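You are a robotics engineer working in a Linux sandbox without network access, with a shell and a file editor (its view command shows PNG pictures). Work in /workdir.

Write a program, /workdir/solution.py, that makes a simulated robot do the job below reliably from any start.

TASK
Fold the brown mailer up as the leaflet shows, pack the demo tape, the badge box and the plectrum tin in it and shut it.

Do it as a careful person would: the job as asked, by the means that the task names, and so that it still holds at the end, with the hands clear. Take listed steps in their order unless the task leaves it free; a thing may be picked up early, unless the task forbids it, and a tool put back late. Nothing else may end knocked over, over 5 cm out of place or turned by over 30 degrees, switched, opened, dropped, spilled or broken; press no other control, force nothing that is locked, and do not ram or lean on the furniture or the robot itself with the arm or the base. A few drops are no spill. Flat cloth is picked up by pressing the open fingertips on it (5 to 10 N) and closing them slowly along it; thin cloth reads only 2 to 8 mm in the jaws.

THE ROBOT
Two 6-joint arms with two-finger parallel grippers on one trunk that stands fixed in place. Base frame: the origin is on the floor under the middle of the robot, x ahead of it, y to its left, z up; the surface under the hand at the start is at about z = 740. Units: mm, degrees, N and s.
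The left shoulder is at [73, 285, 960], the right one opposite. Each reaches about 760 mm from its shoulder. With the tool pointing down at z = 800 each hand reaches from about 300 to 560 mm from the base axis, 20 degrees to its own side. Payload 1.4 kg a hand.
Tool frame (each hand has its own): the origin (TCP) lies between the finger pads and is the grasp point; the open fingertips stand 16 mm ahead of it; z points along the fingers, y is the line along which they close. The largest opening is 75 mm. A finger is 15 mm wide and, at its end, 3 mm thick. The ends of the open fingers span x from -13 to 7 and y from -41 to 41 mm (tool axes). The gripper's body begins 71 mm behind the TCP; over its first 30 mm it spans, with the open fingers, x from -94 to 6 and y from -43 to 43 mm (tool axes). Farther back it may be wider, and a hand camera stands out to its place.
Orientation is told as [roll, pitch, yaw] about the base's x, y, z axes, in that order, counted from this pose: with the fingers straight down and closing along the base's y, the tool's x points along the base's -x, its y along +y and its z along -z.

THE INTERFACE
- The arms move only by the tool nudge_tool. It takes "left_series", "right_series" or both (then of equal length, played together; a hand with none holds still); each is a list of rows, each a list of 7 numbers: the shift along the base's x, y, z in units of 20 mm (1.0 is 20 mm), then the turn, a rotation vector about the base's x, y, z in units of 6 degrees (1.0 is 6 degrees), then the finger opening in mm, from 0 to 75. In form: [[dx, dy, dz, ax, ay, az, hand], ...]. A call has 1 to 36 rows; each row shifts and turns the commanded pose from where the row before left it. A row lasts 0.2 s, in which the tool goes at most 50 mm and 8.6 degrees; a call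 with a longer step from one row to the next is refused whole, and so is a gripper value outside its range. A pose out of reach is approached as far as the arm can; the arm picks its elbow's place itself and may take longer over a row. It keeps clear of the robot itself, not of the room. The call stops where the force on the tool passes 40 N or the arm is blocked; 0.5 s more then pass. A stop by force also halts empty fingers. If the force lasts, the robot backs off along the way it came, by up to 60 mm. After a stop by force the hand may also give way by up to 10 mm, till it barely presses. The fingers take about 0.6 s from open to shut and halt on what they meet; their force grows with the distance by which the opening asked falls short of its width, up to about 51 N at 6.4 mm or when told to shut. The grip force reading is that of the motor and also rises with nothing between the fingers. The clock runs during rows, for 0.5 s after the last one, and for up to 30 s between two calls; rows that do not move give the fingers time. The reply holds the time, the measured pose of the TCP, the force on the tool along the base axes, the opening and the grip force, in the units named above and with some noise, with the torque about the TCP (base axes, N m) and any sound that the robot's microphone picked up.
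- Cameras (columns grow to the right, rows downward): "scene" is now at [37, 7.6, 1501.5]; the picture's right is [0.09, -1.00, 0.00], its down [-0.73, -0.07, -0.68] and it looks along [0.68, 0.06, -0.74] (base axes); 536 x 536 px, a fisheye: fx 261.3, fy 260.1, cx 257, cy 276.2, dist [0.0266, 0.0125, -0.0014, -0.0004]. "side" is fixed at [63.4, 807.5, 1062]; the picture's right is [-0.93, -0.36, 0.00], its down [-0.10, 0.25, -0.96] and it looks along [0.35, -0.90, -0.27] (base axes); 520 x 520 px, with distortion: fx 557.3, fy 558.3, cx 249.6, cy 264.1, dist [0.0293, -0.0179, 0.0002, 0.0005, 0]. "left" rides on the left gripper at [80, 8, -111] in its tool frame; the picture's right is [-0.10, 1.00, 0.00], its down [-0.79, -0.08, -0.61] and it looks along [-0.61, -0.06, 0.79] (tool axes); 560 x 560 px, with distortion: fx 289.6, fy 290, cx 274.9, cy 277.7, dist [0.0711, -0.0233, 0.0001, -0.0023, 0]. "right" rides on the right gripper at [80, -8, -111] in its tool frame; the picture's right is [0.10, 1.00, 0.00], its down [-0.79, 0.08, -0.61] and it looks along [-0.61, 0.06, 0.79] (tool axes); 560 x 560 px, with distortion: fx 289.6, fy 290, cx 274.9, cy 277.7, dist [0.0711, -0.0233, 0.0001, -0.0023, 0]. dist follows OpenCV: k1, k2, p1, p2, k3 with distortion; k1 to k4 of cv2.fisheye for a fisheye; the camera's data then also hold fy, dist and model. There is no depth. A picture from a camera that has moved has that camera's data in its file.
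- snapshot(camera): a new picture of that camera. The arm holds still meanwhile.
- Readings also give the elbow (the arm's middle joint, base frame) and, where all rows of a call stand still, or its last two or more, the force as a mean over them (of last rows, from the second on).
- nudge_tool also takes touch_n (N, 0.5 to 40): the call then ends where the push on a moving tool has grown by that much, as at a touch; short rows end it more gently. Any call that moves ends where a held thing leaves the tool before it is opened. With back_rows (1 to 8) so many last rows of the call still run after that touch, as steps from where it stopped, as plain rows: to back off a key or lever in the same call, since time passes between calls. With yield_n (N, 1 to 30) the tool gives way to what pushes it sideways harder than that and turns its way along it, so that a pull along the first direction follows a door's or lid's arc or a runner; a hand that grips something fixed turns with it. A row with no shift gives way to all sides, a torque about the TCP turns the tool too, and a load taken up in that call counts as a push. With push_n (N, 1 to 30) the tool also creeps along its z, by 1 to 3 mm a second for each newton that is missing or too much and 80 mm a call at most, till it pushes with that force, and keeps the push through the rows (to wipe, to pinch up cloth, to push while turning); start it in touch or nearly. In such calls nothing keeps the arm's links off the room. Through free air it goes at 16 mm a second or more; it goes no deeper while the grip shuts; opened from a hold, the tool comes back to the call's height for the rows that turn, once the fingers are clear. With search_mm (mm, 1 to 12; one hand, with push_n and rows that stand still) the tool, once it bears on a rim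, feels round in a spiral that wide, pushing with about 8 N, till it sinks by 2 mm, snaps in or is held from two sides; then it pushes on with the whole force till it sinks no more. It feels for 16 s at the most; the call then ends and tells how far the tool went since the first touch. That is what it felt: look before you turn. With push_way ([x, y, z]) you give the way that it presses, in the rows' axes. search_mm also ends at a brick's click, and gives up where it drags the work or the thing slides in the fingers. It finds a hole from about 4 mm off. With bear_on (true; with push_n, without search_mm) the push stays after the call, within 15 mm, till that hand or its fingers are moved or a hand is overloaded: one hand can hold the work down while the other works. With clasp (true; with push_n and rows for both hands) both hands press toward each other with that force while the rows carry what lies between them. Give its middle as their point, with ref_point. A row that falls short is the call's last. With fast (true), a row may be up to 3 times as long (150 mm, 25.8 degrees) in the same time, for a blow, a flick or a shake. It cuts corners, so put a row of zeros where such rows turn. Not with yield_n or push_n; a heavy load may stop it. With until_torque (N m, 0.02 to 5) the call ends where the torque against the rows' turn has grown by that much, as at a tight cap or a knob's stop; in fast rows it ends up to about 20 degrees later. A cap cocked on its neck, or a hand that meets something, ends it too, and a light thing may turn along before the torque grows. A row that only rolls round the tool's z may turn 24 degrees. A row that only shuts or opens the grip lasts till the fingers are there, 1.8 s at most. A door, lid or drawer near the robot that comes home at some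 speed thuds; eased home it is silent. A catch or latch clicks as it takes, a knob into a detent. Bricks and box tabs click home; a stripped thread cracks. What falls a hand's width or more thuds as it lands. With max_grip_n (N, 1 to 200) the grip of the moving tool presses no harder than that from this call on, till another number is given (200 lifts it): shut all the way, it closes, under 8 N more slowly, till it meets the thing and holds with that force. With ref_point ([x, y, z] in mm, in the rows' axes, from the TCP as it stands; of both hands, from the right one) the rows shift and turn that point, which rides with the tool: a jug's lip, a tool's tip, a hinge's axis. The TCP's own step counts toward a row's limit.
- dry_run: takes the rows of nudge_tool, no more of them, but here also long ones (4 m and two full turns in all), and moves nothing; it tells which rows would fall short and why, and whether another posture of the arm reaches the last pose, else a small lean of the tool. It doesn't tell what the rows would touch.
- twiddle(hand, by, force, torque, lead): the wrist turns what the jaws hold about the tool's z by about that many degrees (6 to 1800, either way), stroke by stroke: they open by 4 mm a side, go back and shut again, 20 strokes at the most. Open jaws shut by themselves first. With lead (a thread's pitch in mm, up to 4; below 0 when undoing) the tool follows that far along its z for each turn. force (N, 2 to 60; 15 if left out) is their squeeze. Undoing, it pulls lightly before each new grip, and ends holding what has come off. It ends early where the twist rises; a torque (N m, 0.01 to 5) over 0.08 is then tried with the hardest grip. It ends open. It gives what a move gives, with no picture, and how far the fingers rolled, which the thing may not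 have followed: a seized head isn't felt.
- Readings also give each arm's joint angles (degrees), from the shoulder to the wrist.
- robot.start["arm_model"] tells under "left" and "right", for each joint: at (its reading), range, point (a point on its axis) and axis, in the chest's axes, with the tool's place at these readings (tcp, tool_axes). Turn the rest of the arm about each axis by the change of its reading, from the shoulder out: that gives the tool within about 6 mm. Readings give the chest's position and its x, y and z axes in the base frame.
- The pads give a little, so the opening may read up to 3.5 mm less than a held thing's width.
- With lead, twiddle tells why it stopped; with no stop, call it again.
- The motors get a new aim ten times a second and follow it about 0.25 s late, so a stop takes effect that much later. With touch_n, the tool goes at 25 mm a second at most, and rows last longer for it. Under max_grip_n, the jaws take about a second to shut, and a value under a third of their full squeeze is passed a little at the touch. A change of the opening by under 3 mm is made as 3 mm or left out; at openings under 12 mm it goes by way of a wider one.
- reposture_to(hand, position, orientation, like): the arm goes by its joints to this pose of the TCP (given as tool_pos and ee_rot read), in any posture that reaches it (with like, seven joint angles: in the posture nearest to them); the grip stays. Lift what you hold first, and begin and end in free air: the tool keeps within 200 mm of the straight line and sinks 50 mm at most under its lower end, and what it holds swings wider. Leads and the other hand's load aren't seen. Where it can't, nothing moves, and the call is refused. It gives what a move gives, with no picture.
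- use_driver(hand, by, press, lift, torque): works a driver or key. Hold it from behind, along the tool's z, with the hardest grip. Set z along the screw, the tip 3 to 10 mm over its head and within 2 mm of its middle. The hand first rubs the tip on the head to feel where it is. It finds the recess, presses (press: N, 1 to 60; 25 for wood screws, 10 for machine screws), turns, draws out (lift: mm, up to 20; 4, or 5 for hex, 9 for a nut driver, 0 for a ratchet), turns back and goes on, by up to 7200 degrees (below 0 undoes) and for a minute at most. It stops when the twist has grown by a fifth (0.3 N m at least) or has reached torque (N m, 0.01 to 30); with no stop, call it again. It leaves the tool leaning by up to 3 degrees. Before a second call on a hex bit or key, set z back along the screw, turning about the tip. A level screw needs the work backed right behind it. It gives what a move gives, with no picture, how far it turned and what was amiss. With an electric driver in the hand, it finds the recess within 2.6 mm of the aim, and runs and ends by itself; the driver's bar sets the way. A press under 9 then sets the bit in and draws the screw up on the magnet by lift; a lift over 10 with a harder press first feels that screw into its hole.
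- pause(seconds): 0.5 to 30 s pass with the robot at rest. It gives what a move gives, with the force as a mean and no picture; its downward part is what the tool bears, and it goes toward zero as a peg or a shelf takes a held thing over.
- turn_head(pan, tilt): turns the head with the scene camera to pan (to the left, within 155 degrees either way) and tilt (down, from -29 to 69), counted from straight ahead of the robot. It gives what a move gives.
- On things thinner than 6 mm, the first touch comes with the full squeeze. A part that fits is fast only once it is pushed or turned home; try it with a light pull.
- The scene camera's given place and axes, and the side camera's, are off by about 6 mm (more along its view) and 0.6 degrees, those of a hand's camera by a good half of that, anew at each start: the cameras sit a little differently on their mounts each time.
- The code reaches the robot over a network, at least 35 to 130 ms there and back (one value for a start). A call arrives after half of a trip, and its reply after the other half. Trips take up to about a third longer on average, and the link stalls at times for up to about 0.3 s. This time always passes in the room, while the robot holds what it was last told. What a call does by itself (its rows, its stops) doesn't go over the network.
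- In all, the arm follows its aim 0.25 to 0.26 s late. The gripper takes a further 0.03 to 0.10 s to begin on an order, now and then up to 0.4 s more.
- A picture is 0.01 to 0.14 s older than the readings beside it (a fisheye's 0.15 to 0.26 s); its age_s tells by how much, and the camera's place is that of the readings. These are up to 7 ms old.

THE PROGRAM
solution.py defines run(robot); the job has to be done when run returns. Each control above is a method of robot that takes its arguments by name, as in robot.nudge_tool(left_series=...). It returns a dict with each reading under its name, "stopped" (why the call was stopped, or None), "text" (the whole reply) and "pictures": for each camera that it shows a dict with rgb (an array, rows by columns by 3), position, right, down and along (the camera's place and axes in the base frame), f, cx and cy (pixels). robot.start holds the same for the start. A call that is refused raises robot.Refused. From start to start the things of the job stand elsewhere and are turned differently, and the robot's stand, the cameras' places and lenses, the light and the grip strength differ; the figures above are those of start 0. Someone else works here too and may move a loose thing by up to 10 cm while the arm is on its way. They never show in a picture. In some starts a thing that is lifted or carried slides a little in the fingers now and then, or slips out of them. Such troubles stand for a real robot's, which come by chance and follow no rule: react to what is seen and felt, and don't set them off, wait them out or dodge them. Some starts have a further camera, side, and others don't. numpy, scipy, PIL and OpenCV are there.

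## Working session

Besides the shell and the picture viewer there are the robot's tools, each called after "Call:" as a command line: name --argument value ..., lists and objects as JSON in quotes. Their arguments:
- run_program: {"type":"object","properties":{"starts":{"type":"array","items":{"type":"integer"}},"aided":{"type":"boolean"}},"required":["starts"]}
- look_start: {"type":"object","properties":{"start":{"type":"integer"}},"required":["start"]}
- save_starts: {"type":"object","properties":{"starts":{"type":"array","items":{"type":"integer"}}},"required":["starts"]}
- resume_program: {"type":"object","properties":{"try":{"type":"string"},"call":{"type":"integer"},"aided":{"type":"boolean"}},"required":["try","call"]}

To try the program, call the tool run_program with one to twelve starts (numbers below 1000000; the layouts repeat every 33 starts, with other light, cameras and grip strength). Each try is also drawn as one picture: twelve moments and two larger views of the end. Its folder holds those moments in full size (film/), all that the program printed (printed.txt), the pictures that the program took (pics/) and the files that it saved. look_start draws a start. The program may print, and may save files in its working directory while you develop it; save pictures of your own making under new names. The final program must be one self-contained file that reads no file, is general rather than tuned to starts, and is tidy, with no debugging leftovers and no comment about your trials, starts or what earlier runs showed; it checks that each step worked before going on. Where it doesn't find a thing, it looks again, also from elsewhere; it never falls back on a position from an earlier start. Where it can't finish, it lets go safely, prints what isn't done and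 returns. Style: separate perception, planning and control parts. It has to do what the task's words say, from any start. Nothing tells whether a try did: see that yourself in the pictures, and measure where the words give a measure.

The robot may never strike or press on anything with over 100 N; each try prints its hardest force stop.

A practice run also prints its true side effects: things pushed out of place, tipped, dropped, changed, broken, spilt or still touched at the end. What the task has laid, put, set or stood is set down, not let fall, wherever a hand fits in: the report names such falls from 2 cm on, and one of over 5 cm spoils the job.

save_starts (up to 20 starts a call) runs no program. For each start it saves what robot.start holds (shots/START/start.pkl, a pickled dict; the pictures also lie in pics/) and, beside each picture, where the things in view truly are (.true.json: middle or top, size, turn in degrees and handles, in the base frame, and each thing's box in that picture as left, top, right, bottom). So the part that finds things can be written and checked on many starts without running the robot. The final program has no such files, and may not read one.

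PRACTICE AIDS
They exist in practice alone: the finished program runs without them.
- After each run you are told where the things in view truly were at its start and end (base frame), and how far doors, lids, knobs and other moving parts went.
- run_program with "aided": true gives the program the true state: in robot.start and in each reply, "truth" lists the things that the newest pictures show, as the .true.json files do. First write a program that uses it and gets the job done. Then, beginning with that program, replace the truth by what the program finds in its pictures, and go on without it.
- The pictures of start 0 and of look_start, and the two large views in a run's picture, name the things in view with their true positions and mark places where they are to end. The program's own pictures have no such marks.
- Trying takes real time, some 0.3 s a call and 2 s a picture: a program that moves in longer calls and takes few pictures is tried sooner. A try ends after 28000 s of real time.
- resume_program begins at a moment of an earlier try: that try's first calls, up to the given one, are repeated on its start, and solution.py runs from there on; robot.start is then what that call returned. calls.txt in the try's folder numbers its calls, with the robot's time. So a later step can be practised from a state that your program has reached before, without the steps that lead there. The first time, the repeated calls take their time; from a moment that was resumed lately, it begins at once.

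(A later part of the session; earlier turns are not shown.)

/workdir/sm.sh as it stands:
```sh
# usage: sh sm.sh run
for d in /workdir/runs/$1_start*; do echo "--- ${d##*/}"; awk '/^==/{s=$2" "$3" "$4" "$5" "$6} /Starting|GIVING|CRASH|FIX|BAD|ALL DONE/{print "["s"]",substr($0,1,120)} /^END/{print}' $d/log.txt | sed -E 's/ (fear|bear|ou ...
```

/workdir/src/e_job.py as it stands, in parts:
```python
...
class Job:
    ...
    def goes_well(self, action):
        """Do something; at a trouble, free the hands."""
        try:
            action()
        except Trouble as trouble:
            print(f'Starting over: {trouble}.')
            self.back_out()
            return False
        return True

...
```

Call:
run_program --starts '[61,62,63,64,65,66,67,68]' --aided true

```text
start 61: the program ran to its end; ended at 1089 s after 583 calls; force stops 0; side effects: none; picture: runs/105_start61/film.png
truly, at the start (base frame, mm): brown mailer middle [275.0, -23.0, 741.0], turned -101.0 degrees; demo tape middle [333.0, 278.0, 775.0], turned -95.0 degrees; brown mailer inside top [278.0, -23.0, 743.0], turned -101.0 degrees; badge box middle [290.0, -343.0, 749.0], turned -31.0 degrees; plectrum tin middle [635.0, -273.0, 748.0], turned -30.0 degrees; brown mailer left outer wall middle [300.0, 102.0, 741.0], turned to -0.0 degrees (shut 90.0, open 0.0); brown mailer right back ear middle [342.0, -151.0, 741.0], turned to 0.0 degrees (shut 90.0, open 0.0); brown mailer left front ear middle [207.0, 106.0, 741.0], turned to -0.0 degrees (shut 90.0, open 0.0); brown mailer right wall top middle [241.0, -187.0, 741.0], turned to 0.0 degrees (shut 90.0, open 0.0); brown mailer right inner wall middle [234.0, -225.0, 741.0], turned to 0.0 degrees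 (shut 90.0, open 0.0); brown mailer front wall middle [184.0, -4.0, 741.0], turned to -0.0 degrees (shut 90.0, open 0.0); brown mailer left wall top middle [308.0, 141.0, 741.0], turned to 0.0 degrees (shut 90.0, open 0.0); brown mailer right outer wall middle [249.0, -148.0, 741.0], turned to 0.0 degrees (shut 90.0, open 0.0); brown mailer left back ear middle [387.0, 70.0, 741.0], turned to 0.0 degrees (shut 90.0, open 0.0); brown mailer right lid wing middle [434.0, -164.0, 741.0], turned to 0.0 degrees (shut 90.0, open 0.0); brown mailer back wall middle [366.0, -41.0, 741.0], turned to 0.0 degrees (shut 90.0, open 0.0)
truly, at the end (base frame, mm): brown mailer middle [430.0, -1.0, 741.0], turned -90.0 degrees; demo tape middle [459.0, 0.0, 778.0], turned -91.0 degrees; brown mailer inside top [434.0, -1.0, 743.0], turned -90.0 degrees; badge box middle [415.0, -33.0, 752.0], turned 0.0 degrees; plectrum tin middle [416.0, 26.0, 751.0], turned 0.0 degrees; brown mailer right wall top middle [430.0, -88.0, 815.0], turned to 88.5 degrees (shut 90.0, open 0.0); brown mailer left wall top middle [430.0, 87.0, 814.0], turned to 90.9 degrees (shut 90.0, open 0.0)
truly, parts that move: brown mailer left outer wall turns from 90 (shut) to 0 (open) degrees: -0 at the start, -2.5 to 90.3 on the way, 89.6 at the end; brown mailer right back ear turns from 90 (shut) to 0 (open) degrees: 0 at the start, -25.7 to 151.6 on the way, 89.5 at the end; brown mailer left front ear turns from 90 (shut) to 0 (open) degrees: -0 at the start, -71.6 to 152.4 on the way, 89.5 at the end; brown mailer right wall top turns from 90 (shut) to 0 (open) degrees: 0 at the start, -0.5 to 99.3 on the way, 88.5 at the end; brown mailer right inner wall turns from 90 (shut) to 0 (open) degrees: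 0 at the start, -0.3 to 107.4 on the way, 90.9 at the end; brown mailer front wall turns from 90 (shut) to 0 (open) degrees: -0 at the start, -0 to 159.3 on the way, 89.3 at the end; brown mailer left wall top turns from 90 (shut) to 0 (open) degrees: 0 at the start, -0.4 to 99.2 on the way, 90.9 at the end; brown mailer right outer wall turns from 90 (shut) to 0 (open) degrees: 0 at the start, -0.9 to 90.3 on the way, 89.6 at the end

start 62: the program ran to its end; ended at 787 s after 402 calls; force stops 3, the hardest at 43 N; side effects: none; picture: runs/105_start62/film.png
truly, at the start (base frame, mm): brown mailer middle [498.0, 76.0, 741.0], turned -29.0 degrees; demo tape middle [306.0, 341.0, 775.0], turned -87.0 degrees; brown mailer inside top [500.0, 79.0, 743.0], turned -29.0 degrees; badge box middle [437.0, -159.0, 749.0], turned 112.0 degrees; plectrum tin middle [558.0, -236.0, 748.0], turned -75.0 degrees; brown mailer left inner wall middle [317.0, 176.0, 741.0], turned to 0.0 degrees (shut 90.0, open 0.0); brown mailer left wall top middle [352.0, 157.0, 741.0], turned to 0.0 degrees (shut 90.0, open 0.0); brown mailer left outer wall middle [387.0, 138.0, 741.0], turned to -0.0 degrees (shut 90.0, open 0.0); brown mailer left front ear middle [355.0, 50.0, 741.0], turned to -0.0 degrees (shut 90.0, open 0.0); brown mailer left back ear middle [444.0, 211.0, 741.0], turned to 0.0 degrees (shut 90.0, open 0.0); brown mailer left lid wing middle [494.0, 288.0, 741.0], turned to 0.0 degrees (shut 90.0, open 0.0); brown mailer front wall middle [453.0, -5.0, 741.0], turned to 0.0 degrees (shut 90.0, open 0.0); brown mailer back wall middle [543.0, 157.0, 741.0], turned to -0.0 degrees (shut 90.0, open 0.0); brown mailer lid middle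 [588.0, 237.0, 741.0], turned to -0.0 degrees (shut 90.0, open 0.0); brown mailer right front ear middle [552.0, -59.0, 741.0], turned to -0.0 degrees (shut 90.0, open 0.0)
truly, at the end (base frame, mm): brown mailer middle [366.0, -1.0, 741.0], turned -84.0 degrees; demo tape middle [349.0, 550.0, 775.0], turned -45.0 degrees; brown mailer inside top [370.0, -1.0, 743.0], turned -84.0 degrees; badge box middle [421.0, -467.0, 749.0], turned -180.0 degrees; plectrum tin middle [528.0, -468.0, 748.0], turned -180.0 degrees; brown mailer left inner wall middle [349.0, 163.0, 799.0], turned to -26.8 degrees (shut 90.0, open 0.0); brown mailer right inner wall middle [387.0, -206.0, 743.0], turned to 0.4 degrees (shut 90.0, open 0.0); brown mailer left lid wing middle [473.0, 117.0, 841.0], turned to -1.2 degrees (shut 90.0, open 0.0); brown mailer left wall top middle [350.0, 159.0, 760.0], turned to 97.1 degrees (shut 90.0, open 0.0); brown mailer right wall top middle [383.0, -167.0, 742.0], turned to -0.3 degrees (shut 90.0, open 0.0); brown mailer right lid wing middle [494.0, -95.0, 841.0], turned to -0.7 degrees (shut 90.0, open 0.0)
truly, parts that move: brown mailer left inner wall turns from 90 (shut) to 0 (open) degrees: 0 at the start, -66.6 to 13.5 on the way, -26.8 at the end; brown mailer left wall top turns from 90 (shut) to 0 (open) degrees: 0 at the start, -0.5 to 168.8 on the way, 97.1 at the end; brown mailer left outer wall turns from 90 (shut) to 0 (open) degrees: -0 at the start, -0.7 to 90.3 on the way, 12.1 at the end; brown mailer left front ear turns from 90 (shut) to 0 (open) degrees: -0 at the start, -73.1 to 153.1 on the way, 82.9 at the end; brown mailer left back ear turns from 90 (shut) to 0 (open) degrees: 0 at the start, -28.4 to 151.2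 on the way, 74 at the end; brown mailer left lid wing turns from 90 (shut) to 0 (open) degrees: 0 at the start, -1.6 to 2.4 on the way, -1.2 at the end; brown mailer front wall turns from 90 (shut) to 0 (open) degrees: 0 at the start, -0.4 to 159.8 on the way, 91.3 at the end; brown mailer back wall turns from 90 (shut) to 0 (open) degrees: -0 at the start, -0 to 148.6 on the way, 78.3 at the end

start 63: the program ran to its end; ended at 1031 s after 533 calls; force stops 0; side effects: none; picture: runs/105_start63/film.png
truly, at the start (base frame, mm): brown mailer middle [302.0, 21.0, 741.0], turned -56.0 degrees; demo tape middle [454.0, 337.0, 775.0], turned -40.0 degrees; brown mailer inside top [306.0, 23.0, 743.0], turned -56.0 degrees; badge box middle [261.0, -300.0, 749.0], turned 160.0 degrees; plectrum tin middle [359.0, -360.0, 748.0], turned 34.0 degrees; brown mailer right front ear middle [288.0, -124.0, 741.0], turned to -0.0 degrees (shut 90.0, open 0.0); brown mailer right inner wall middle [417.0, -151.0, 741.0], turned to 0.0 degrees (shut 90.0, open 0.0); brown mailer left outer wall middle [232.0, 127.0, 741.0], turned to -0.0 degrees (shut 90.0, open 0.0); brown mailer right wall top middle [395.0, -118.0, 741.0], turned to 0.0 degrees (shut 90.0, open 0.0); brown mailer left wall top middle [210.0, 160.0, 741.0], turned to 0.0 degrees (shut 90.0, open 0.0); brown mailer right outer wall middle [373.0, -85.0, 741.0], turned to -0.0 degrees (shut 90.0, open 0.0); brown mailer left back ear middle [316.0, 166.0, 741.0], turned to 0.0 degrees (shut 90.0, open 0.0); brown mailer left front ear middle [164.0, 64.0, 741.0], turned to -0.0 degrees (shut 90.0, open 0.0); brown mailer back wall middle [380.0, 73.0, 741.0], turned to -0.0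 degrees (shut 90.0, open 0.0); brown mailer front wall middle [225.0, -30.0, 741.0], turned to 0.0 degrees (shut 90.0, open 0.0); brown mailer left inner wall middle [188.0, 193.0, 741.0], turned to 0.0 degrees (shut 90.0, open 0.0)
truly, at the end (base frame, mm): brown mailer middle [412.0, -9.0, 741.0], turned -91.0 degrees; demo tape middle [438.0, -10.0, 778.0], turned -91.0 degrees; brown mailer inside top [416.0, -9.0, 743.0], turned -91.0 degrees; badge box middle [395.0, -42.0, 752.0], turned 179.0 degrees; plectrum tin middle [398.0, 21.0, 751.0], turned -1.0 degrees; brown mailer right wall top middle [411.0, -97.0, 815.0], turned to 87.2 degrees (shut 90.0, open 0.0); brown mailer left wall top middle [414.0, 79.0, 815.0], turned to 90.2 degrees (shut 90.0, open 0.0)
truly, parts that move: brown mailer right front ear turns from 90 (shut) to 0 (open) degrees: -0 at the start, -74.8 to 152.9 on the way, 89.5 at the end; brown mailer right inner wall turns from 90 (shut) to 0 (open) degrees: 0 at the start, -0.1 to 112 on the way, 92.2 at the end; brown mailer left outer wall turns from 90 (shut) to 0 (open) degrees: -0 at the start, -1.7 to 90.3 on the way, 89.6 at the end; brown mailer right wall top turns from 90 (shut) to 0 (open) degrees: 0 at the start, -0.5 to 98.8 on the way, 87.2 at the end; brown mailer left wall top turns from 90 (shut) to 0 (open) degrees: 0 at the start, -0.4 to 99.2 on the way, 90.2 at the end; brown mailer right outer wall turns from 90 (shut) to 0 (open) degrees: -0 at the start, -1.1 to 90.3 on the way, 89.6 at the end; brown mailer left back ear turns from 90 (shut) to 0 (open) degrees: 0 at the start, -24.8 to 150.7 on the way, 90 at the end; brown mailer left front ear turns from 90 (shut) to 0 (open) degrees: -0 at the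 start, -74.8 to 153.2 on the way, 89.5 at the end

start 64: the program ran to its end; ended at 1117 s after 544 calls; force stops 0; side effects: none; picture: runs/105_start64/film.png
truly, at the start (base frame, mm): brown mailer middle [425.0, -23.0, 741.0], turned -86.0 degrees; demo tape middle [535.0, 317.0, 775.0], turned -55.0 degrees; brown mailer inside top [429.0, -23.0, 743.0], turned -86.0 degrees; badge box middle [358.0, -341.0, 749.0], turned 90.0 degrees; plectrum tin middle [563.0, -209.0, 748.0], turned 96.0 degrees; brown mailer left front ear middle [326.0, 82.0, 741.0], turned to -0.0 degrees (shut 90.0, open 0.0); brown mailer right front ear middle [342.0, -142.0, 741.0], turned to -0.0 degrees (shut 90.0, open 0.0); brown mailer left outer wall middle [416.0, 104.0, 741.0], turned to -0.0 degrees (shut 90.0, open 0.0); brown mailer right wall top middle [438.0, -190.0, 741.0], turned to 0.0 degrees (shut 90.0, open 0.0); brown mailer right inner wall middle [441.0, -229.0, 741.0], turned to 0.0 degrees (shut 90.0, open 0.0); brown mailer left wall top middle [413.0, 144.0, 741.0], turned to 0.0 degrees (shut 90.0, open 0.0); brown mailer front wall middle [333.0, -30.0, 741.0], turned to -0.0 degrees (shut 90.0, open 0.0); brown mailer right outer wall middle [435.0, -150.0, 741.0], turned to -0.0 degrees (shut 90.0, open 0.0); brown mailer left inner wall middle [410.0, 183.0, 741.0], turned to 0.0 degrees (shut 90.0, open 0.0); brown mailer left back ear middle [508.0, 96.0, 741.0], turned to 0.0 degrees (shut 90.0, open 0.0); brown mailer right back ear middle [525.0, -129.0, 741.0], turned to 0.0 degrees (shut 90.0, open 0.0)
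truly, at the end (base frame, mm): brown mailer middle [427.0, -12.0, 741.0], turned -90.0 degrees; demo tape middle [456.0, -8.0, 778.0], turned -90.0 degrees; brown mailer inside top [431.0, -12.0, 743.0], turned -90.0 degrees; badge box middle [410.0, -44.0, 752.0], turned 180.0 degrees; plectrum tin middle [415.0, 14.0, 751.0], turned 0.0 degrees; brown mailer right wall top middle [427.0, -100.0, 815.0], turned to 87.9 degrees (shut 90.0, open 0.0); brown mailer left wall top middle [427.0, 76.0, 814.0], turned to 93.2 degrees (shut 90.0, open 0.0)
truly, parts that move: brown mailer left front ear turns from 90 (shut) to 0 (open) degrees: -0 at the start, -70.2 to 152.3 on the way, 89.5 at the end; brown mailer right front ear turns from 90 (shut) to 0 (open) degrees: -0 at the start, -70.2 to 152.2 on the way, 89.5 at the end; brown mailer left outer wall turns from 90 (shut) to 0 (open) degrees: -0 at the start, -1.9 to 90.3 on the way, 89.6 at the end; brown mailer right wall top turns from 90 (shut) to 0 (open) degrees: 0 at the start, -0.5 to 98.7 on the way, 87.9 at the end; brown mailer right inner wall turns from 90 (shut) to 0 (open) degrees: 0 at the start, 0 to 110.6 on the way, 91.6 at the end; brown mailer left wall top turns from 90 (shut) to 0 (open) degrees: 0 at the start, -0.5 to 99.3 on the way, 93.2 at the end; brown mailer front wall turns from 90 (shut) to 0 (open) degrees: -0 at the start, -0 to 158.9 on the way, 89.5 at the end; brown mailer right outer wall turns from 90 (shut) to 0 (open) degrees: -0 at the start, -0.2 to 90.3 on the way, 89.6 at the end

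start 65: the program ran to its end; ended at 1052 s after 549 calls; force stops 0; side effects: none; picture: runs/105_start65/film.png
truly, at the start (base frame, mm): brown mailer middle [345.0, -134.0, 741.0], turned -171.0 degrees; demo tape middle [282.0, 204.0, 775.0], turned -56.0 degrees; brown mailer inside top [345.0, -138.0, 743.0], turned -171.0 degrees; badge box middle [186.0, -470.0, 749.0], turned 175.0 degrees; plectrum tin middle [405.0, -522.0, 748.0], turned -153.0 degrees; brown mailer right lid wing middle [269.0, -333.0, 741.0], turned to 0.0 degrees (shut 90.0, open 0.0); brown mailer front wall middle [329.0, -43.0, 741.0], turned to 0.0 degrees (shut 90.0, open 0.0); brown mailer right front ear middle [218.0, -62.0, 741.0], turned to -0.0 degrees (shut 90.0, open 0.0); brown mailer right back ear middle [248.0, -243.0, 741.0], turned to 0.0 degrees (shut 90.0, open 0.0); brown mailer lid middle [375.0, -316.0, 741.0], turned to -0.0 degrees (shut 90.0, open 0.0); brown mailer tuck flap middle [389.0, -403.0, 741.0], turned to -0.0 degrees (shut 90.0, open 0.0); brown mailer right outer wall middle [219.0, -155.0, 741.0], turned to -0.0 degrees (shut 90.0, open 0.0); brown mailer back wall middle [360.0, -226.0, 741.0], turned to -0.0 degrees (shut 90.0, open 0.0); brown mailer left front ear middle [441.0, -25.0, 741.0], turned to -0.0 degrees (shut 90.0, open 0.0); brown mailer right wall top middle [179.0, -162.0, 741.0], turned to 0.0 degrees (shut 90.0, open 0.0); brown mailer right inner wall middle [141.0, -168.0, 741.0], turned to 0.0 degrees (shut 90.0, open 0.0)
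truly, at the end (base frame, mm): brown mailer middle [422.0, -1.0, 741.0], turned -90.0 degrees; demo tape middle [453.0, 2.0, 778.0], turned -90.0 degrees; brown mailer inside top [426.0, -1.0, 743.0], turned -90.0 degrees; badge box middle [408.0, -32.0, 752.0], turned 180.0 degrees; plectrum tin middle [410.0, 26.0, 751.0], turned -180.0 degrees; brown mailer right wall top middle [422.0, -89.0, 815.0], turned to 88.6 degrees (shut 90.0, open 0.0); brown mailer left wall top middle [422.0, 86.0, 814.0], turned to 90.9 degrees (shut 90.0, open 0.0)
truly, parts that move: brown mailer right lid wing turns from 90 (shut) to 0 (open) degrees: 0 at the start, -2.1 to 172 on the way, 99.3 at the end; brown mailer front wall turns from 90 (shut) to 0 (open) degrees: 0 at the start, -0.4 to 159.5 on the way, 89.3 at the end; brown mailer right front ear turns from 90 (shut) to 0 (open) degrees: -0 at the start, -72.1 to 152 on the way, 89.5 at the end; brown mailer right back ear turns from 90 (shut) to 0 (open) degrees: 0 at the start, -27.3 to 152.1 on the way, 89.5 at the end; brown mailer lid turns from 90 (shut) to 0 (open) degrees: -0 at the start, -90.3 to 89.3 on the way, 89.1 at the end; brown mailer tuck flap turns from 90 (shut) to 0 (open) degrees: -0 at the start, -1.2 to 114.2 on the way, 90.6 at the end; brown mailer right outer wall turns from 90 (shut) to 0 (open) degrees: -0 at the start, -0 to 90.3 on the way, 89.6 at the end; brown mailer back wall turns from 90 (shut) to 0 (open) degrees: -0 at the start, -0 to 147.9 on the way, 90.7 at the end

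start 66: the program ran to its end; ended at 1292 s after 654 calls; force stops 1, the hardest at 40 N; side effects: none; picture: runs/105_start66/film.png
truly, at the start (base frame, mm): brown mailer middle [351.0, -104.0, 741.0], turned -109.0 degrees; demo tape middle [315.0, 322.0, 775.0], turned -53.0 degrees; brown mailer inside top [354.0, -105.0, 743.0], turned -109.0 degrees; badge box middle [414.0, -403.0, 749.0], turned -108.0 degrees; plectrum tin middle [431.0, -503.0, 748.0], turned -37.0 degrees; brown mailer left front ear middle [300.0, 33.0, 741.0], turned to -0.0 degrees (shut 90.0, open 0.0); brown mailer front wall middle [263.0, -74.0, 741.0], turned to 0.0 degrees (shut 90.0, open 0.0); brown mailer left outer wall middle [392.0, 17.0, 741.0], turned to -0.0 degrees (shut 90.0, open 0.0); brown mailer left wall top middle [405.0, 55.0, 741.0], turned to 0.0 degrees (shut 90.0, open 0.0); brown mailer left inner wall middle [417.0, 92.0, 741.0], turned to 0.0 degrees (shut 90.0, open 0.0); brown mailer right front ear middle [227.0, -181.0, 741.0], turned to -0.0 degrees (shut 90.0, open 0.0); brown mailer left back ear middle [474.0, -27.0, 741.0], turned to 0.0 degrees (shut 90.0, open 0.0); brown mailer back wall middle [439.0, -134.0, 741.0], turned to -0.0 degrees (shut 90.0, open 0.0); brown mailer right outer wall middle [309.0, -224.0, 741.0], turned to -0.0 degrees (shut 90.0, open 0.0); brown mailer right wall top middle [296.0, -262.0, 741.0], turned to 0.0 degrees (shut 90.0, open 0.0); brown mailer right back ear middle [401.0, -240.0, 741.0], turned to 0.0 degrees (shut 90.0, open 0.0)
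truly, at the end (base frame, mm): brown mailer middle [395.0, -7.0, 741.0], turned -106.0 degrees; demo tape middle [421.0, -10.0, 778.0], turned -104.0 degrees; brown mailer inside top [399.0, -8.0, 743.0], turned -106.0 degrees; badge box middle [364.0, -28.0, 752.0], turned -18.0 degrees; plectrum tin middle [384.0, 35.0, 751.0], turned -17.0 degrees; brown mailer right wall top middle [372.0, -92.0, 815.0], turned to 88.5 degrees (shut 90.0, open 0.0)
truly, parts that move: brown mailer left front ear turns from 90 (shut) to 0 (open) degrees: -0 at the start, -69.1 to 152.3 on the way, 89.5 at the end; brown mailer front wall turns from 90 (shut) to 0 (open) degrees: 0 at the start, 0 to 158.6 on the way, 89.8 at the end; brown mailer left outer wall turns from 90 (shut) to 0 (open) degrees: -0 at the start, -0.3 to 90.3 on the way, 89.6 at the end; brown mailer left wall top turns from 90 (shut) to 0 (open) degrees: 0 at the start, -0.5 to 99.3 on the way, 91.1 at the end; brown mailer left inner wall turns from 90 (shut) to 0 (open) degrees: 0 at the start, -0.1 to 104.5 on the way, 88.4 at the end; brown mailer right front ear turns from 90 (shut) to 0 (open) degrees: -0 at the start, -69.1 to 152.3 on the way, 89.5 at the end; brown mailer left back ear turns from 90 (shut) to 0 (open) degrees: 0 at the start, -9.6 to 151.5 on the way, 89.7 at the end; brown mailer back wall turns from 90 (shut) to 0 (open) degrees: -0 at the start, -0.1 to 147.5 on the way, 91 at the end

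start 67: the program ran to its end; ended at 1062 s after 552 calls; force stops 0; side effects: none; picture: runs/105_start67/film.png
truly, at the start (base frame, mm): brown mailer middle [424.0, 29.0, 741.0], turned 52.0 degrees; demo tape middle [439.0, 297.0, 775.0], turned -47.0 degrees; brown mailer inside top [421.0, 31.0, 743.0], turned 52.0 degrees; badge box middle [295.0, -312.0, 749.0], turned 138.0 degrees; plectrum tin middle [546.0, -347.0, 748.0], turned 52.0 degrees; brown mailer left inner wall middle [296.0, -133.0, 741.0], turned to 0.0 degrees (shut 90.0, open 0.0); brown mailer left wall top middle [320.0, -103.0, 741.0], turned to 0.0 degrees (shut 90.0, open 0.0); brown mailer left lid wing middle [214.0, 59.0, 741.0], turned to 0.0 degrees (shut 90.0, open 0.0); brown mailer lid middle [279.0, 143.0, 741.0], turned to -0.0 degrees (shut 90.0, open 0.0); brown mailer left outer wall middle [345.0, -71.0, 741.0], turned to -0.0 degrees (shut 90.0, open 0.0); brown mailer back wall middle [351.0, 86.0, 741.0], turned to -0.0 degrees (shut 90.0, open 0.0); brown mailer left back ear middle [282.0, -3.0, 741.0], turned to 0.0 degrees (shut 90.0, open 0.0); brown mailer tuck flap middle [210.0, 197.0, 741.0], turned to -0.0 degrees (shut 90.0, open 0.0); brown mailer left front ear middle [426.0, -117.0, 741.0], turned to -0.0 degrees (shut 90.0, open 0.0); brown mailer right lid wing middle [346.0, 226.0, 741.0], turned to 0.0 degrees (shut 90.0, open 0.0); brown mailer right back ear middle [422.0, 174.0, 741.0], turned to 0.0 degrees (shut 90.0, open 0.0)
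truly, at the end (base frame, mm): brown mailer middle [420.0, 4.0, 741.0], turned -89.0 degrees; demo tape middle [452.0, 3.0, 778.0], turned -89.0 degrees; brown mailer inside top [424.0, 4.0, 743.0], turned -89.0 degrees; badge box middle [404.0, -27.0, 752.0], turned -179.0 degrees; plectrum tin middle [406.0, 32.0, 751.0], turned 1.0 degrees; brown mailer left lid wing middle [414.0, 83.0, 826.0], turned to 90.8 degrees (shut 90.0, open 0.0); brown mailer left wall top middle [419.0, 91.0, 815.0], turned to 86.9 degrees (shut 90.0, open 0.0); brown mailer right lid wing middle [417.0, -72.0, 826.0], turned to 97.8 degrees (shut 90.0, open 0.0); brown mailer right wall top middle [421.0, -84.0, 815.0], turned to 87.6 degrees (shut 90.0, open 0.0)
truly, parts that move: brown mailer left inner wall turns from 90 (shut) to 0 (open) degrees: 0 at the start, 0 to 110.5 on the way, 92.5 at the end; brown mailer left wall top turns from 90 (shut) to 0 (open) degrees: 0 at the start, -0.4 to 99.2 on the way, 86.9 at the end; brown mailer left lid wing turns from 90 (shut) to 0 (open) degrees: 0 at the start, -1.6 to 158.8 on the way, 90.8 at the end; brown mailer lid turns from 90 (shut) to 0 (open) degrees: -0 at the start, -94.4 to 86.6 on the way, 51.8 at the end; brown mailer left outer wall turns from 90 (shut) to 0 (open) degrees: -0 at the start, -3.6 to 90.3 on the way, 89.6 at the end; brown mailer back wall turns from 90 (shut) to 0 (open) degrees: -0 at the start, -0 to 148.6 on the way, 91 at the end; brown mailer left back ear turns from 90 (shut) to 0 (open) degrees: 0 at the start, -28.1 to 152.1 on the way, 90 at the end; brown mailer tuck flap turns from 90 (shut) to 0 (open) degrees: -0 at the start, -1.2 to 113.3 on the way, 53.2 at the end

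start 68: the program ran to its end; ended at 606 s after 311 calls; force stops 0; side effects: mo box right side is still touched; mo box right inner is still touched; picture: runs/105_start68/film.png
truly, at the start (base frame, mm): brown mailer middle [305.0, -168.0, 741.0], turned -119.0 degrees; demo tape middle [292.0, 231.0, 775.0], turned -52.0 degrees; brown mailer inside top [308.0, -170.0, 743.0], turned -119.0 degrees; badge box middle [287.0, -526.0, 749.0], turned 32.0 degrees; plectrum tin middle [479.0, -536.0, 748.0], turned 40.0 degrees; brown mailer left front ear middle [279.0, -25.0, 741.0], turned to -0.0 degrees (shut 90.0, open 0.0); brown mailer left outer wall middle [367.0, -57.0, 741.0], turned to -0.0 degrees (shut 90.0, open 0.0); brown mailer left wall top middle [386.0, -22.0, 741.0], turned to 0.0 degrees (shut 90.0, open 0.0); brown mailer left inner wall middle [405.0, 12.0, 741.0], turned to 0.0 degrees (shut 90.0, open 0.0); brown mailer front wall middle [224.0, -123.0, 741.0], turned to -0.0 degrees (shut 90.0, open 0.0); brown mailer left back ear middle [439.0, -114.0, 741.0], turned to 0.0 degrees (shut 90.0, open 0.0); brown mailer right back ear middle [330.0, -311.0, 741.0], turned to 0.0 degrees (shut 90.0, open 0.0); brown mailer right inner wall middle [204.0, -349.0, 741.0], turned to 0.0 degrees (shut 90.0, open 0.0); brown mailer right wall top middle [223.0, -314.0, 741.0], turned to 0.0 degrees (shut 90.0, open 0.0); brown mailer right lid wing middle [413.0, -351.0, 741.0], turned to 0.0 degrees (shut 90.0, open 0.0); brown mailer right outer wall middle [242.0, -280.0, 741.0], turned to -0.0 degrees (shut 90.0, open 0.0)
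truly, at the end (base frame, mm): brown mailer middle [277.0, -351.0, 1034.0], turned -82.0 degrees; demo tape middle [369.0, 534.0, 775.0], turned -45.0 degrees; badge box middle [287.0, -526.0, 749.0], turned 32.0 degrees; plectrum tin middle [479.0, -536.0, 748.0], turned 40.0 degrees; brown mailer right outer wall middle [313.0, -408.0, 1108.0], turned to 86.7 degrees (shut 90.0, open 0.0); brown mailer right wall top middle [339.0, -389.0, 1128.0], turned to 61.6 degrees (shut 90.0, open 0.0); brown mailer right inner wall middle [319.0, -379.0, 1099.0], turned to 78.9 degrees (shut 90.0, open 0.0); brown mailer right front ear middle [289.0, -393.0, 1124.0], turned to 89.2 degrees (shut 90.0, open 0.0); brown mailer right back ear middle [335.0, -416.0, 1085.0], turned to 89.2 degrees (shut 90.0, open 0.0); brown mailer front wall middle [262.0, -314.0, 1089.0], turned to 88.3 degrees (shut 90.0, open 0.0); brown mailer back wall middle [344.0, -353.0, 1019.0], turned to 88.0 degrees (shut 90.0, open 0.0); brown mailer right lid wing middle [436.0, -420.0, 1093.0], turned to -0.6 degrees (shut 90.0, open 0.0); brown mailer lid middle [425.0, -333.0, 1031.0], turned to -47.4 degrees (shut 90.0, open 0.0); brown mailer left inner wall middle [294.0, -265.0, 1006.0], turned to 92.2 degrees (shut 90.0, open 0.0); brown mailer left wall top middle [319.0, -245.0, 1023.0], turned to 87.2 degrees (shut 90.0, open 0.0); brown mailer left front ear middle [270.0, -252.0, 1023.0], turned to 89.5 degrees (shut 90.0, open 0.0)
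truly, parts that move: brown mailer left front ear turns from 90 (shut) to 0 (open) degrees: -0 at the start, -66.6 to 152.1 on the way, 89.5 at the end; brown mailer left outer wall turns from 90 (shut) to 0 (open) degrees: -0 at the start, -0.6 to 90.3 on the way, 89.6 at the end; brown mailer left wall top turns from 90 (shut) to 0 (open) degrees: 0 at the start, -0.4 to 99.1 on the way, 87.2 at the end; brown mailer left inner wall turns from 90 (shut) to 0 (open) degrees: 0 at the start, 0 to 107.8 on the way, 92.2 at the end; brown mailer front wall turns from 90 (shut) to 0 (open) degrees: -0 at the start, -0 to 157.9 on the way, 88.3 at the end; brown mailer left back ear turns from 90 (shut) to 0 (open) degrees: 0 at the start, -27.8 to 151.6 on the way, 89.5 at the end; brown mailer right back ear turns from 90 (shut) to 0 (open) degrees: 0 at the start, -27.8 to 151.8 on the way, 89.2 at the end; brown mailer right inner wall turns from 90 (shut) to 0 (open) degrees: 0 at the start, 0 to 111.3 on the way, 78.9 at the end
```

```bash
cd /workdir; sh sm.sh 105 | grep -v "GLANCE" | sed 's/Starting over: //' | cut -c1-150
```

```text
--- 105_start61
[164 fold the front wall] CHAOS in shove 0.4.
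[262 turn the right ears] CHAOS in attempt 0.4.
[306 turn the left ears] CHAOS in approach 0.6.
[390 pack the badge box] CHAOS in grip 0.3.
[474 fold the left wing] CHAOS in leave 0.4.
[546 shut the lid sim] CHAOS in approach 0.1.
[546 shut the lid sim] ALL DONE
END front=89 back=90 lid=89 flap=91 top+=88 inner+=91 wing+=95 top-=91 inner-=88 wing-=90 @=430,-1,-90 dem=459,0,778,-91 bad=415,-33,752,0 ple=416,26,
--- 105_start62
[108 fold the front wall] CHAOS in shove 0.8.
[173 turn the right ears] CHAOS in pinch 0.9.
[218 turn the left ears] CHAOS in take 0.9.
[251 roll the left wall] CHAOS in fold 0.0.
[251 roll the left wall] stopped in row 2 (left hand): the force on the tool passed its limit at 43 N (the readings are from after
[251 roll the left wall] 307 SURVEY 668/904=0.74 0.5s d (-1,1,-0) back-1 fear+-9 fear-+25 bear-+29 outer-+17 top--68 inner-+68 BAD 
[251 roll the left wall] GIVING UP roll the left wall it did not work in 4 attempts
END front=91 back=78 lid=-46 fear+=87 bear+=87 wing+=-1 fear-=83 bear-=74 outer-=12 top-=97 inner-=-27 wing-=-1 @=366,-1,-84 dem=349,550,775,-45 bad=4
--- 105_start63
[108 fold the front wall] CHAOS in shove 0.4.
[234 turn the left ears] CHAOS in approach 0.8.
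[318 pack the badge box] CHAOS in take 1.0.
[400 fold the left wing] CHAOS in approach 0.8.
[488 shut the lid sim] CHAOS in tuck 0.4.
[488 shut the lid sim] 531 SURVEY 816/823=0.99 0.4s d (2,1,1) lid-4 flap+17 inner+-44 fear--6 inner--47 BAD 
[488 shut the lid sim] ALL DONE
END front=89 back=91 lid=89 flap=91 top+=87 inner+=92 wing+=99 top-=90 inner-=89 wing-=100 @=412,-9,-91 dem=438,-10,778,-91 bad=395,-42,752,179 ple=39
--- 105_start64
[253 roll the left wall] CHAOS in scoop 0.4.
[353 pack the plectrum tin] CHAOS in carry 0.2.
[391 pack the demo tape] CHAOS in carry 0.4.
[502 shut the lid sim] CHAOS in tuck 0.2.
[502 shut the lid sim] 542 SURVEY 786/786=1.00 0.4s d (1,-0,-0) lid-1 flap+18 inner+-44 inner--44 BAD 
[502 shut the lid sim] ALL DONE
END front=90 back=90 lid=89 flap=90 top+=88 inner+=92 wing+=96 top-=93 inner-=86 wing-=99 @=427,-12,-90 dem=456,-8,778,-90 bad=410,-44,752,180 ple=415
--- 105_start65
[303 roll the left wall] CHAOS in pinch 0.3.
[481 fold the tuck flap] CHAOS in hold 0.8.
[509 shut the lid sim] CHAOS in tuck 0.3.
[509 shut the lid sim] 547 SURVEY 783/786=1.00 0.4s d (2,-0,-0) lid-1 flap+17 inner+-43 inner--46 BAD 
[509 shut the lid sim] ALL DONE
END front=89 back=91 lid=89 flap=91 top+=89 inner+=91 wing+=99 top-=91 inner-=88 wing-=100 @=422,-1,-90 dem=453,2,778,-90 bad=408,-32,752,180 ple=410,
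--- 105_start66
[145 fold the back wall] CHAOS in approach 0.5.
[219 turn the left ears] CHAOS in fold 0.1.
[284 roll the right wall] CHAOS in fold 0.4.
[284 roll the right wall] the left hand has no hold of the front wall.
[284 roll the right wall] stopped in row 11 (right hand): the force on the tool passed its limit at 40 N (the readings are from aft
[526 shut the lid sim] CHAOS in tuck 0.9.
[526 shut the lid sim] 544 SURVEY 871/906=0.96 0.4s d (2,0,-0) lid-17 flap+0 inner+-42 inner--42 BAD 
[526 shut the lid sim] the left hand has no hold of the front wall.
[526 shut the lid sim] the right hand has no hold of the front wall.
[526 shut the lid sim] the right hand has no hold of the front wall.
[526 shut the lid sim] 577 SURVEY 299/739=0.40 1.3s d (-111,2,0) base-71 back+15 lid+14 inner+-42 inner--43 wing-+6 BAD 
[526 shut the lid sim] the left hand has no hold of the front wall.
[526 shut the lid sim] 585 SURVEY 276/666=0.41 0.6s d (-112,5,-1) base-68 back+14 lid+12 inner+-42 inner--43 wing-+6 BAD 
[526 shut the lid sim] the right hand has no hold of the front wall.
[526 shut the lid sim] it did not work in 6 attempts.
[526 shut the lid sim] ALL DONE
END front=90 back=91 lid=82 flap=97 top+=88 inner+=91 wing+=98 top-=91 inner-=88 wing-=89 @=395,-7,-106 dem=421,-10,778,-104 bad=364,-28,752,-18 ple=3
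--- 105_start67
[218 turn the left ears] CHAOS in fold 0.0.
[274 roll the right wall] CHAOS in squeeze 0.2.
[313 pack the badge box] CHAOS in exit 0.9.
[437 fold the tuck flap] CHAOS in take 0.7.
[471 shut the lid sim] CHAOS in tuck 0.9.
[471 shut the lid sim] GIVING UP shut the lid it did not work in 4 attempts
END front=91 back=91 lid=52 flap=53 top+=88 inner+=92 wing+=98 top-=87 inner-=92 wing-=91 @=420,4,-89 dem=452,3,778,-89 bad=404,-27,752,-179 ple=406,3
--- 105_start68
[210 turn the left ears] CHAOS in approach 0.7.
[241 roll the left wall] CHAOS in pinch 0.6.
[279 roll the right wall] CHAOS in ease 0.2.
[279 roll the right wall] 301 SURVEY 80/630=0.13 5.9s d (228,90,-51) back+2 outer++9 top++28 inner+-32 inner--50 BAD @=286,-178,-67 T44
[279 roll the right wall] 303 SURVEY 39/204=0.19 2.6s d (317,281,-29) base-10 back+4 outer++3 top+-26 inner+-49 inner--50 BAD 
[279 roll the right wall] the mailer cannot be made out.
[279 roll the right wall] 307 SURVEY 84/808=0.10 5.7s d (167,113,-54) back+17 outer+-61 top+-64 inner+-79 inner--50 BAD 
[279 roll the right wall] 309 SURVEY 33/201=0.16 2.5s d (325,282,-30) back-3 outer++8 top+-61 inner+-24 inner--50 BAD 
[279 roll the right wall] GIVING UP roll the right wall the mailer cannot be made out
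END base=-57 front=88 back=88 lid=-47 fear+=89 bear+=89 outer+=87 top+=62 inner+=79 wing+=-1 top-=87 inner-=92 wing-=-1 @=277,-351,-82 T57 dem=369,534
```

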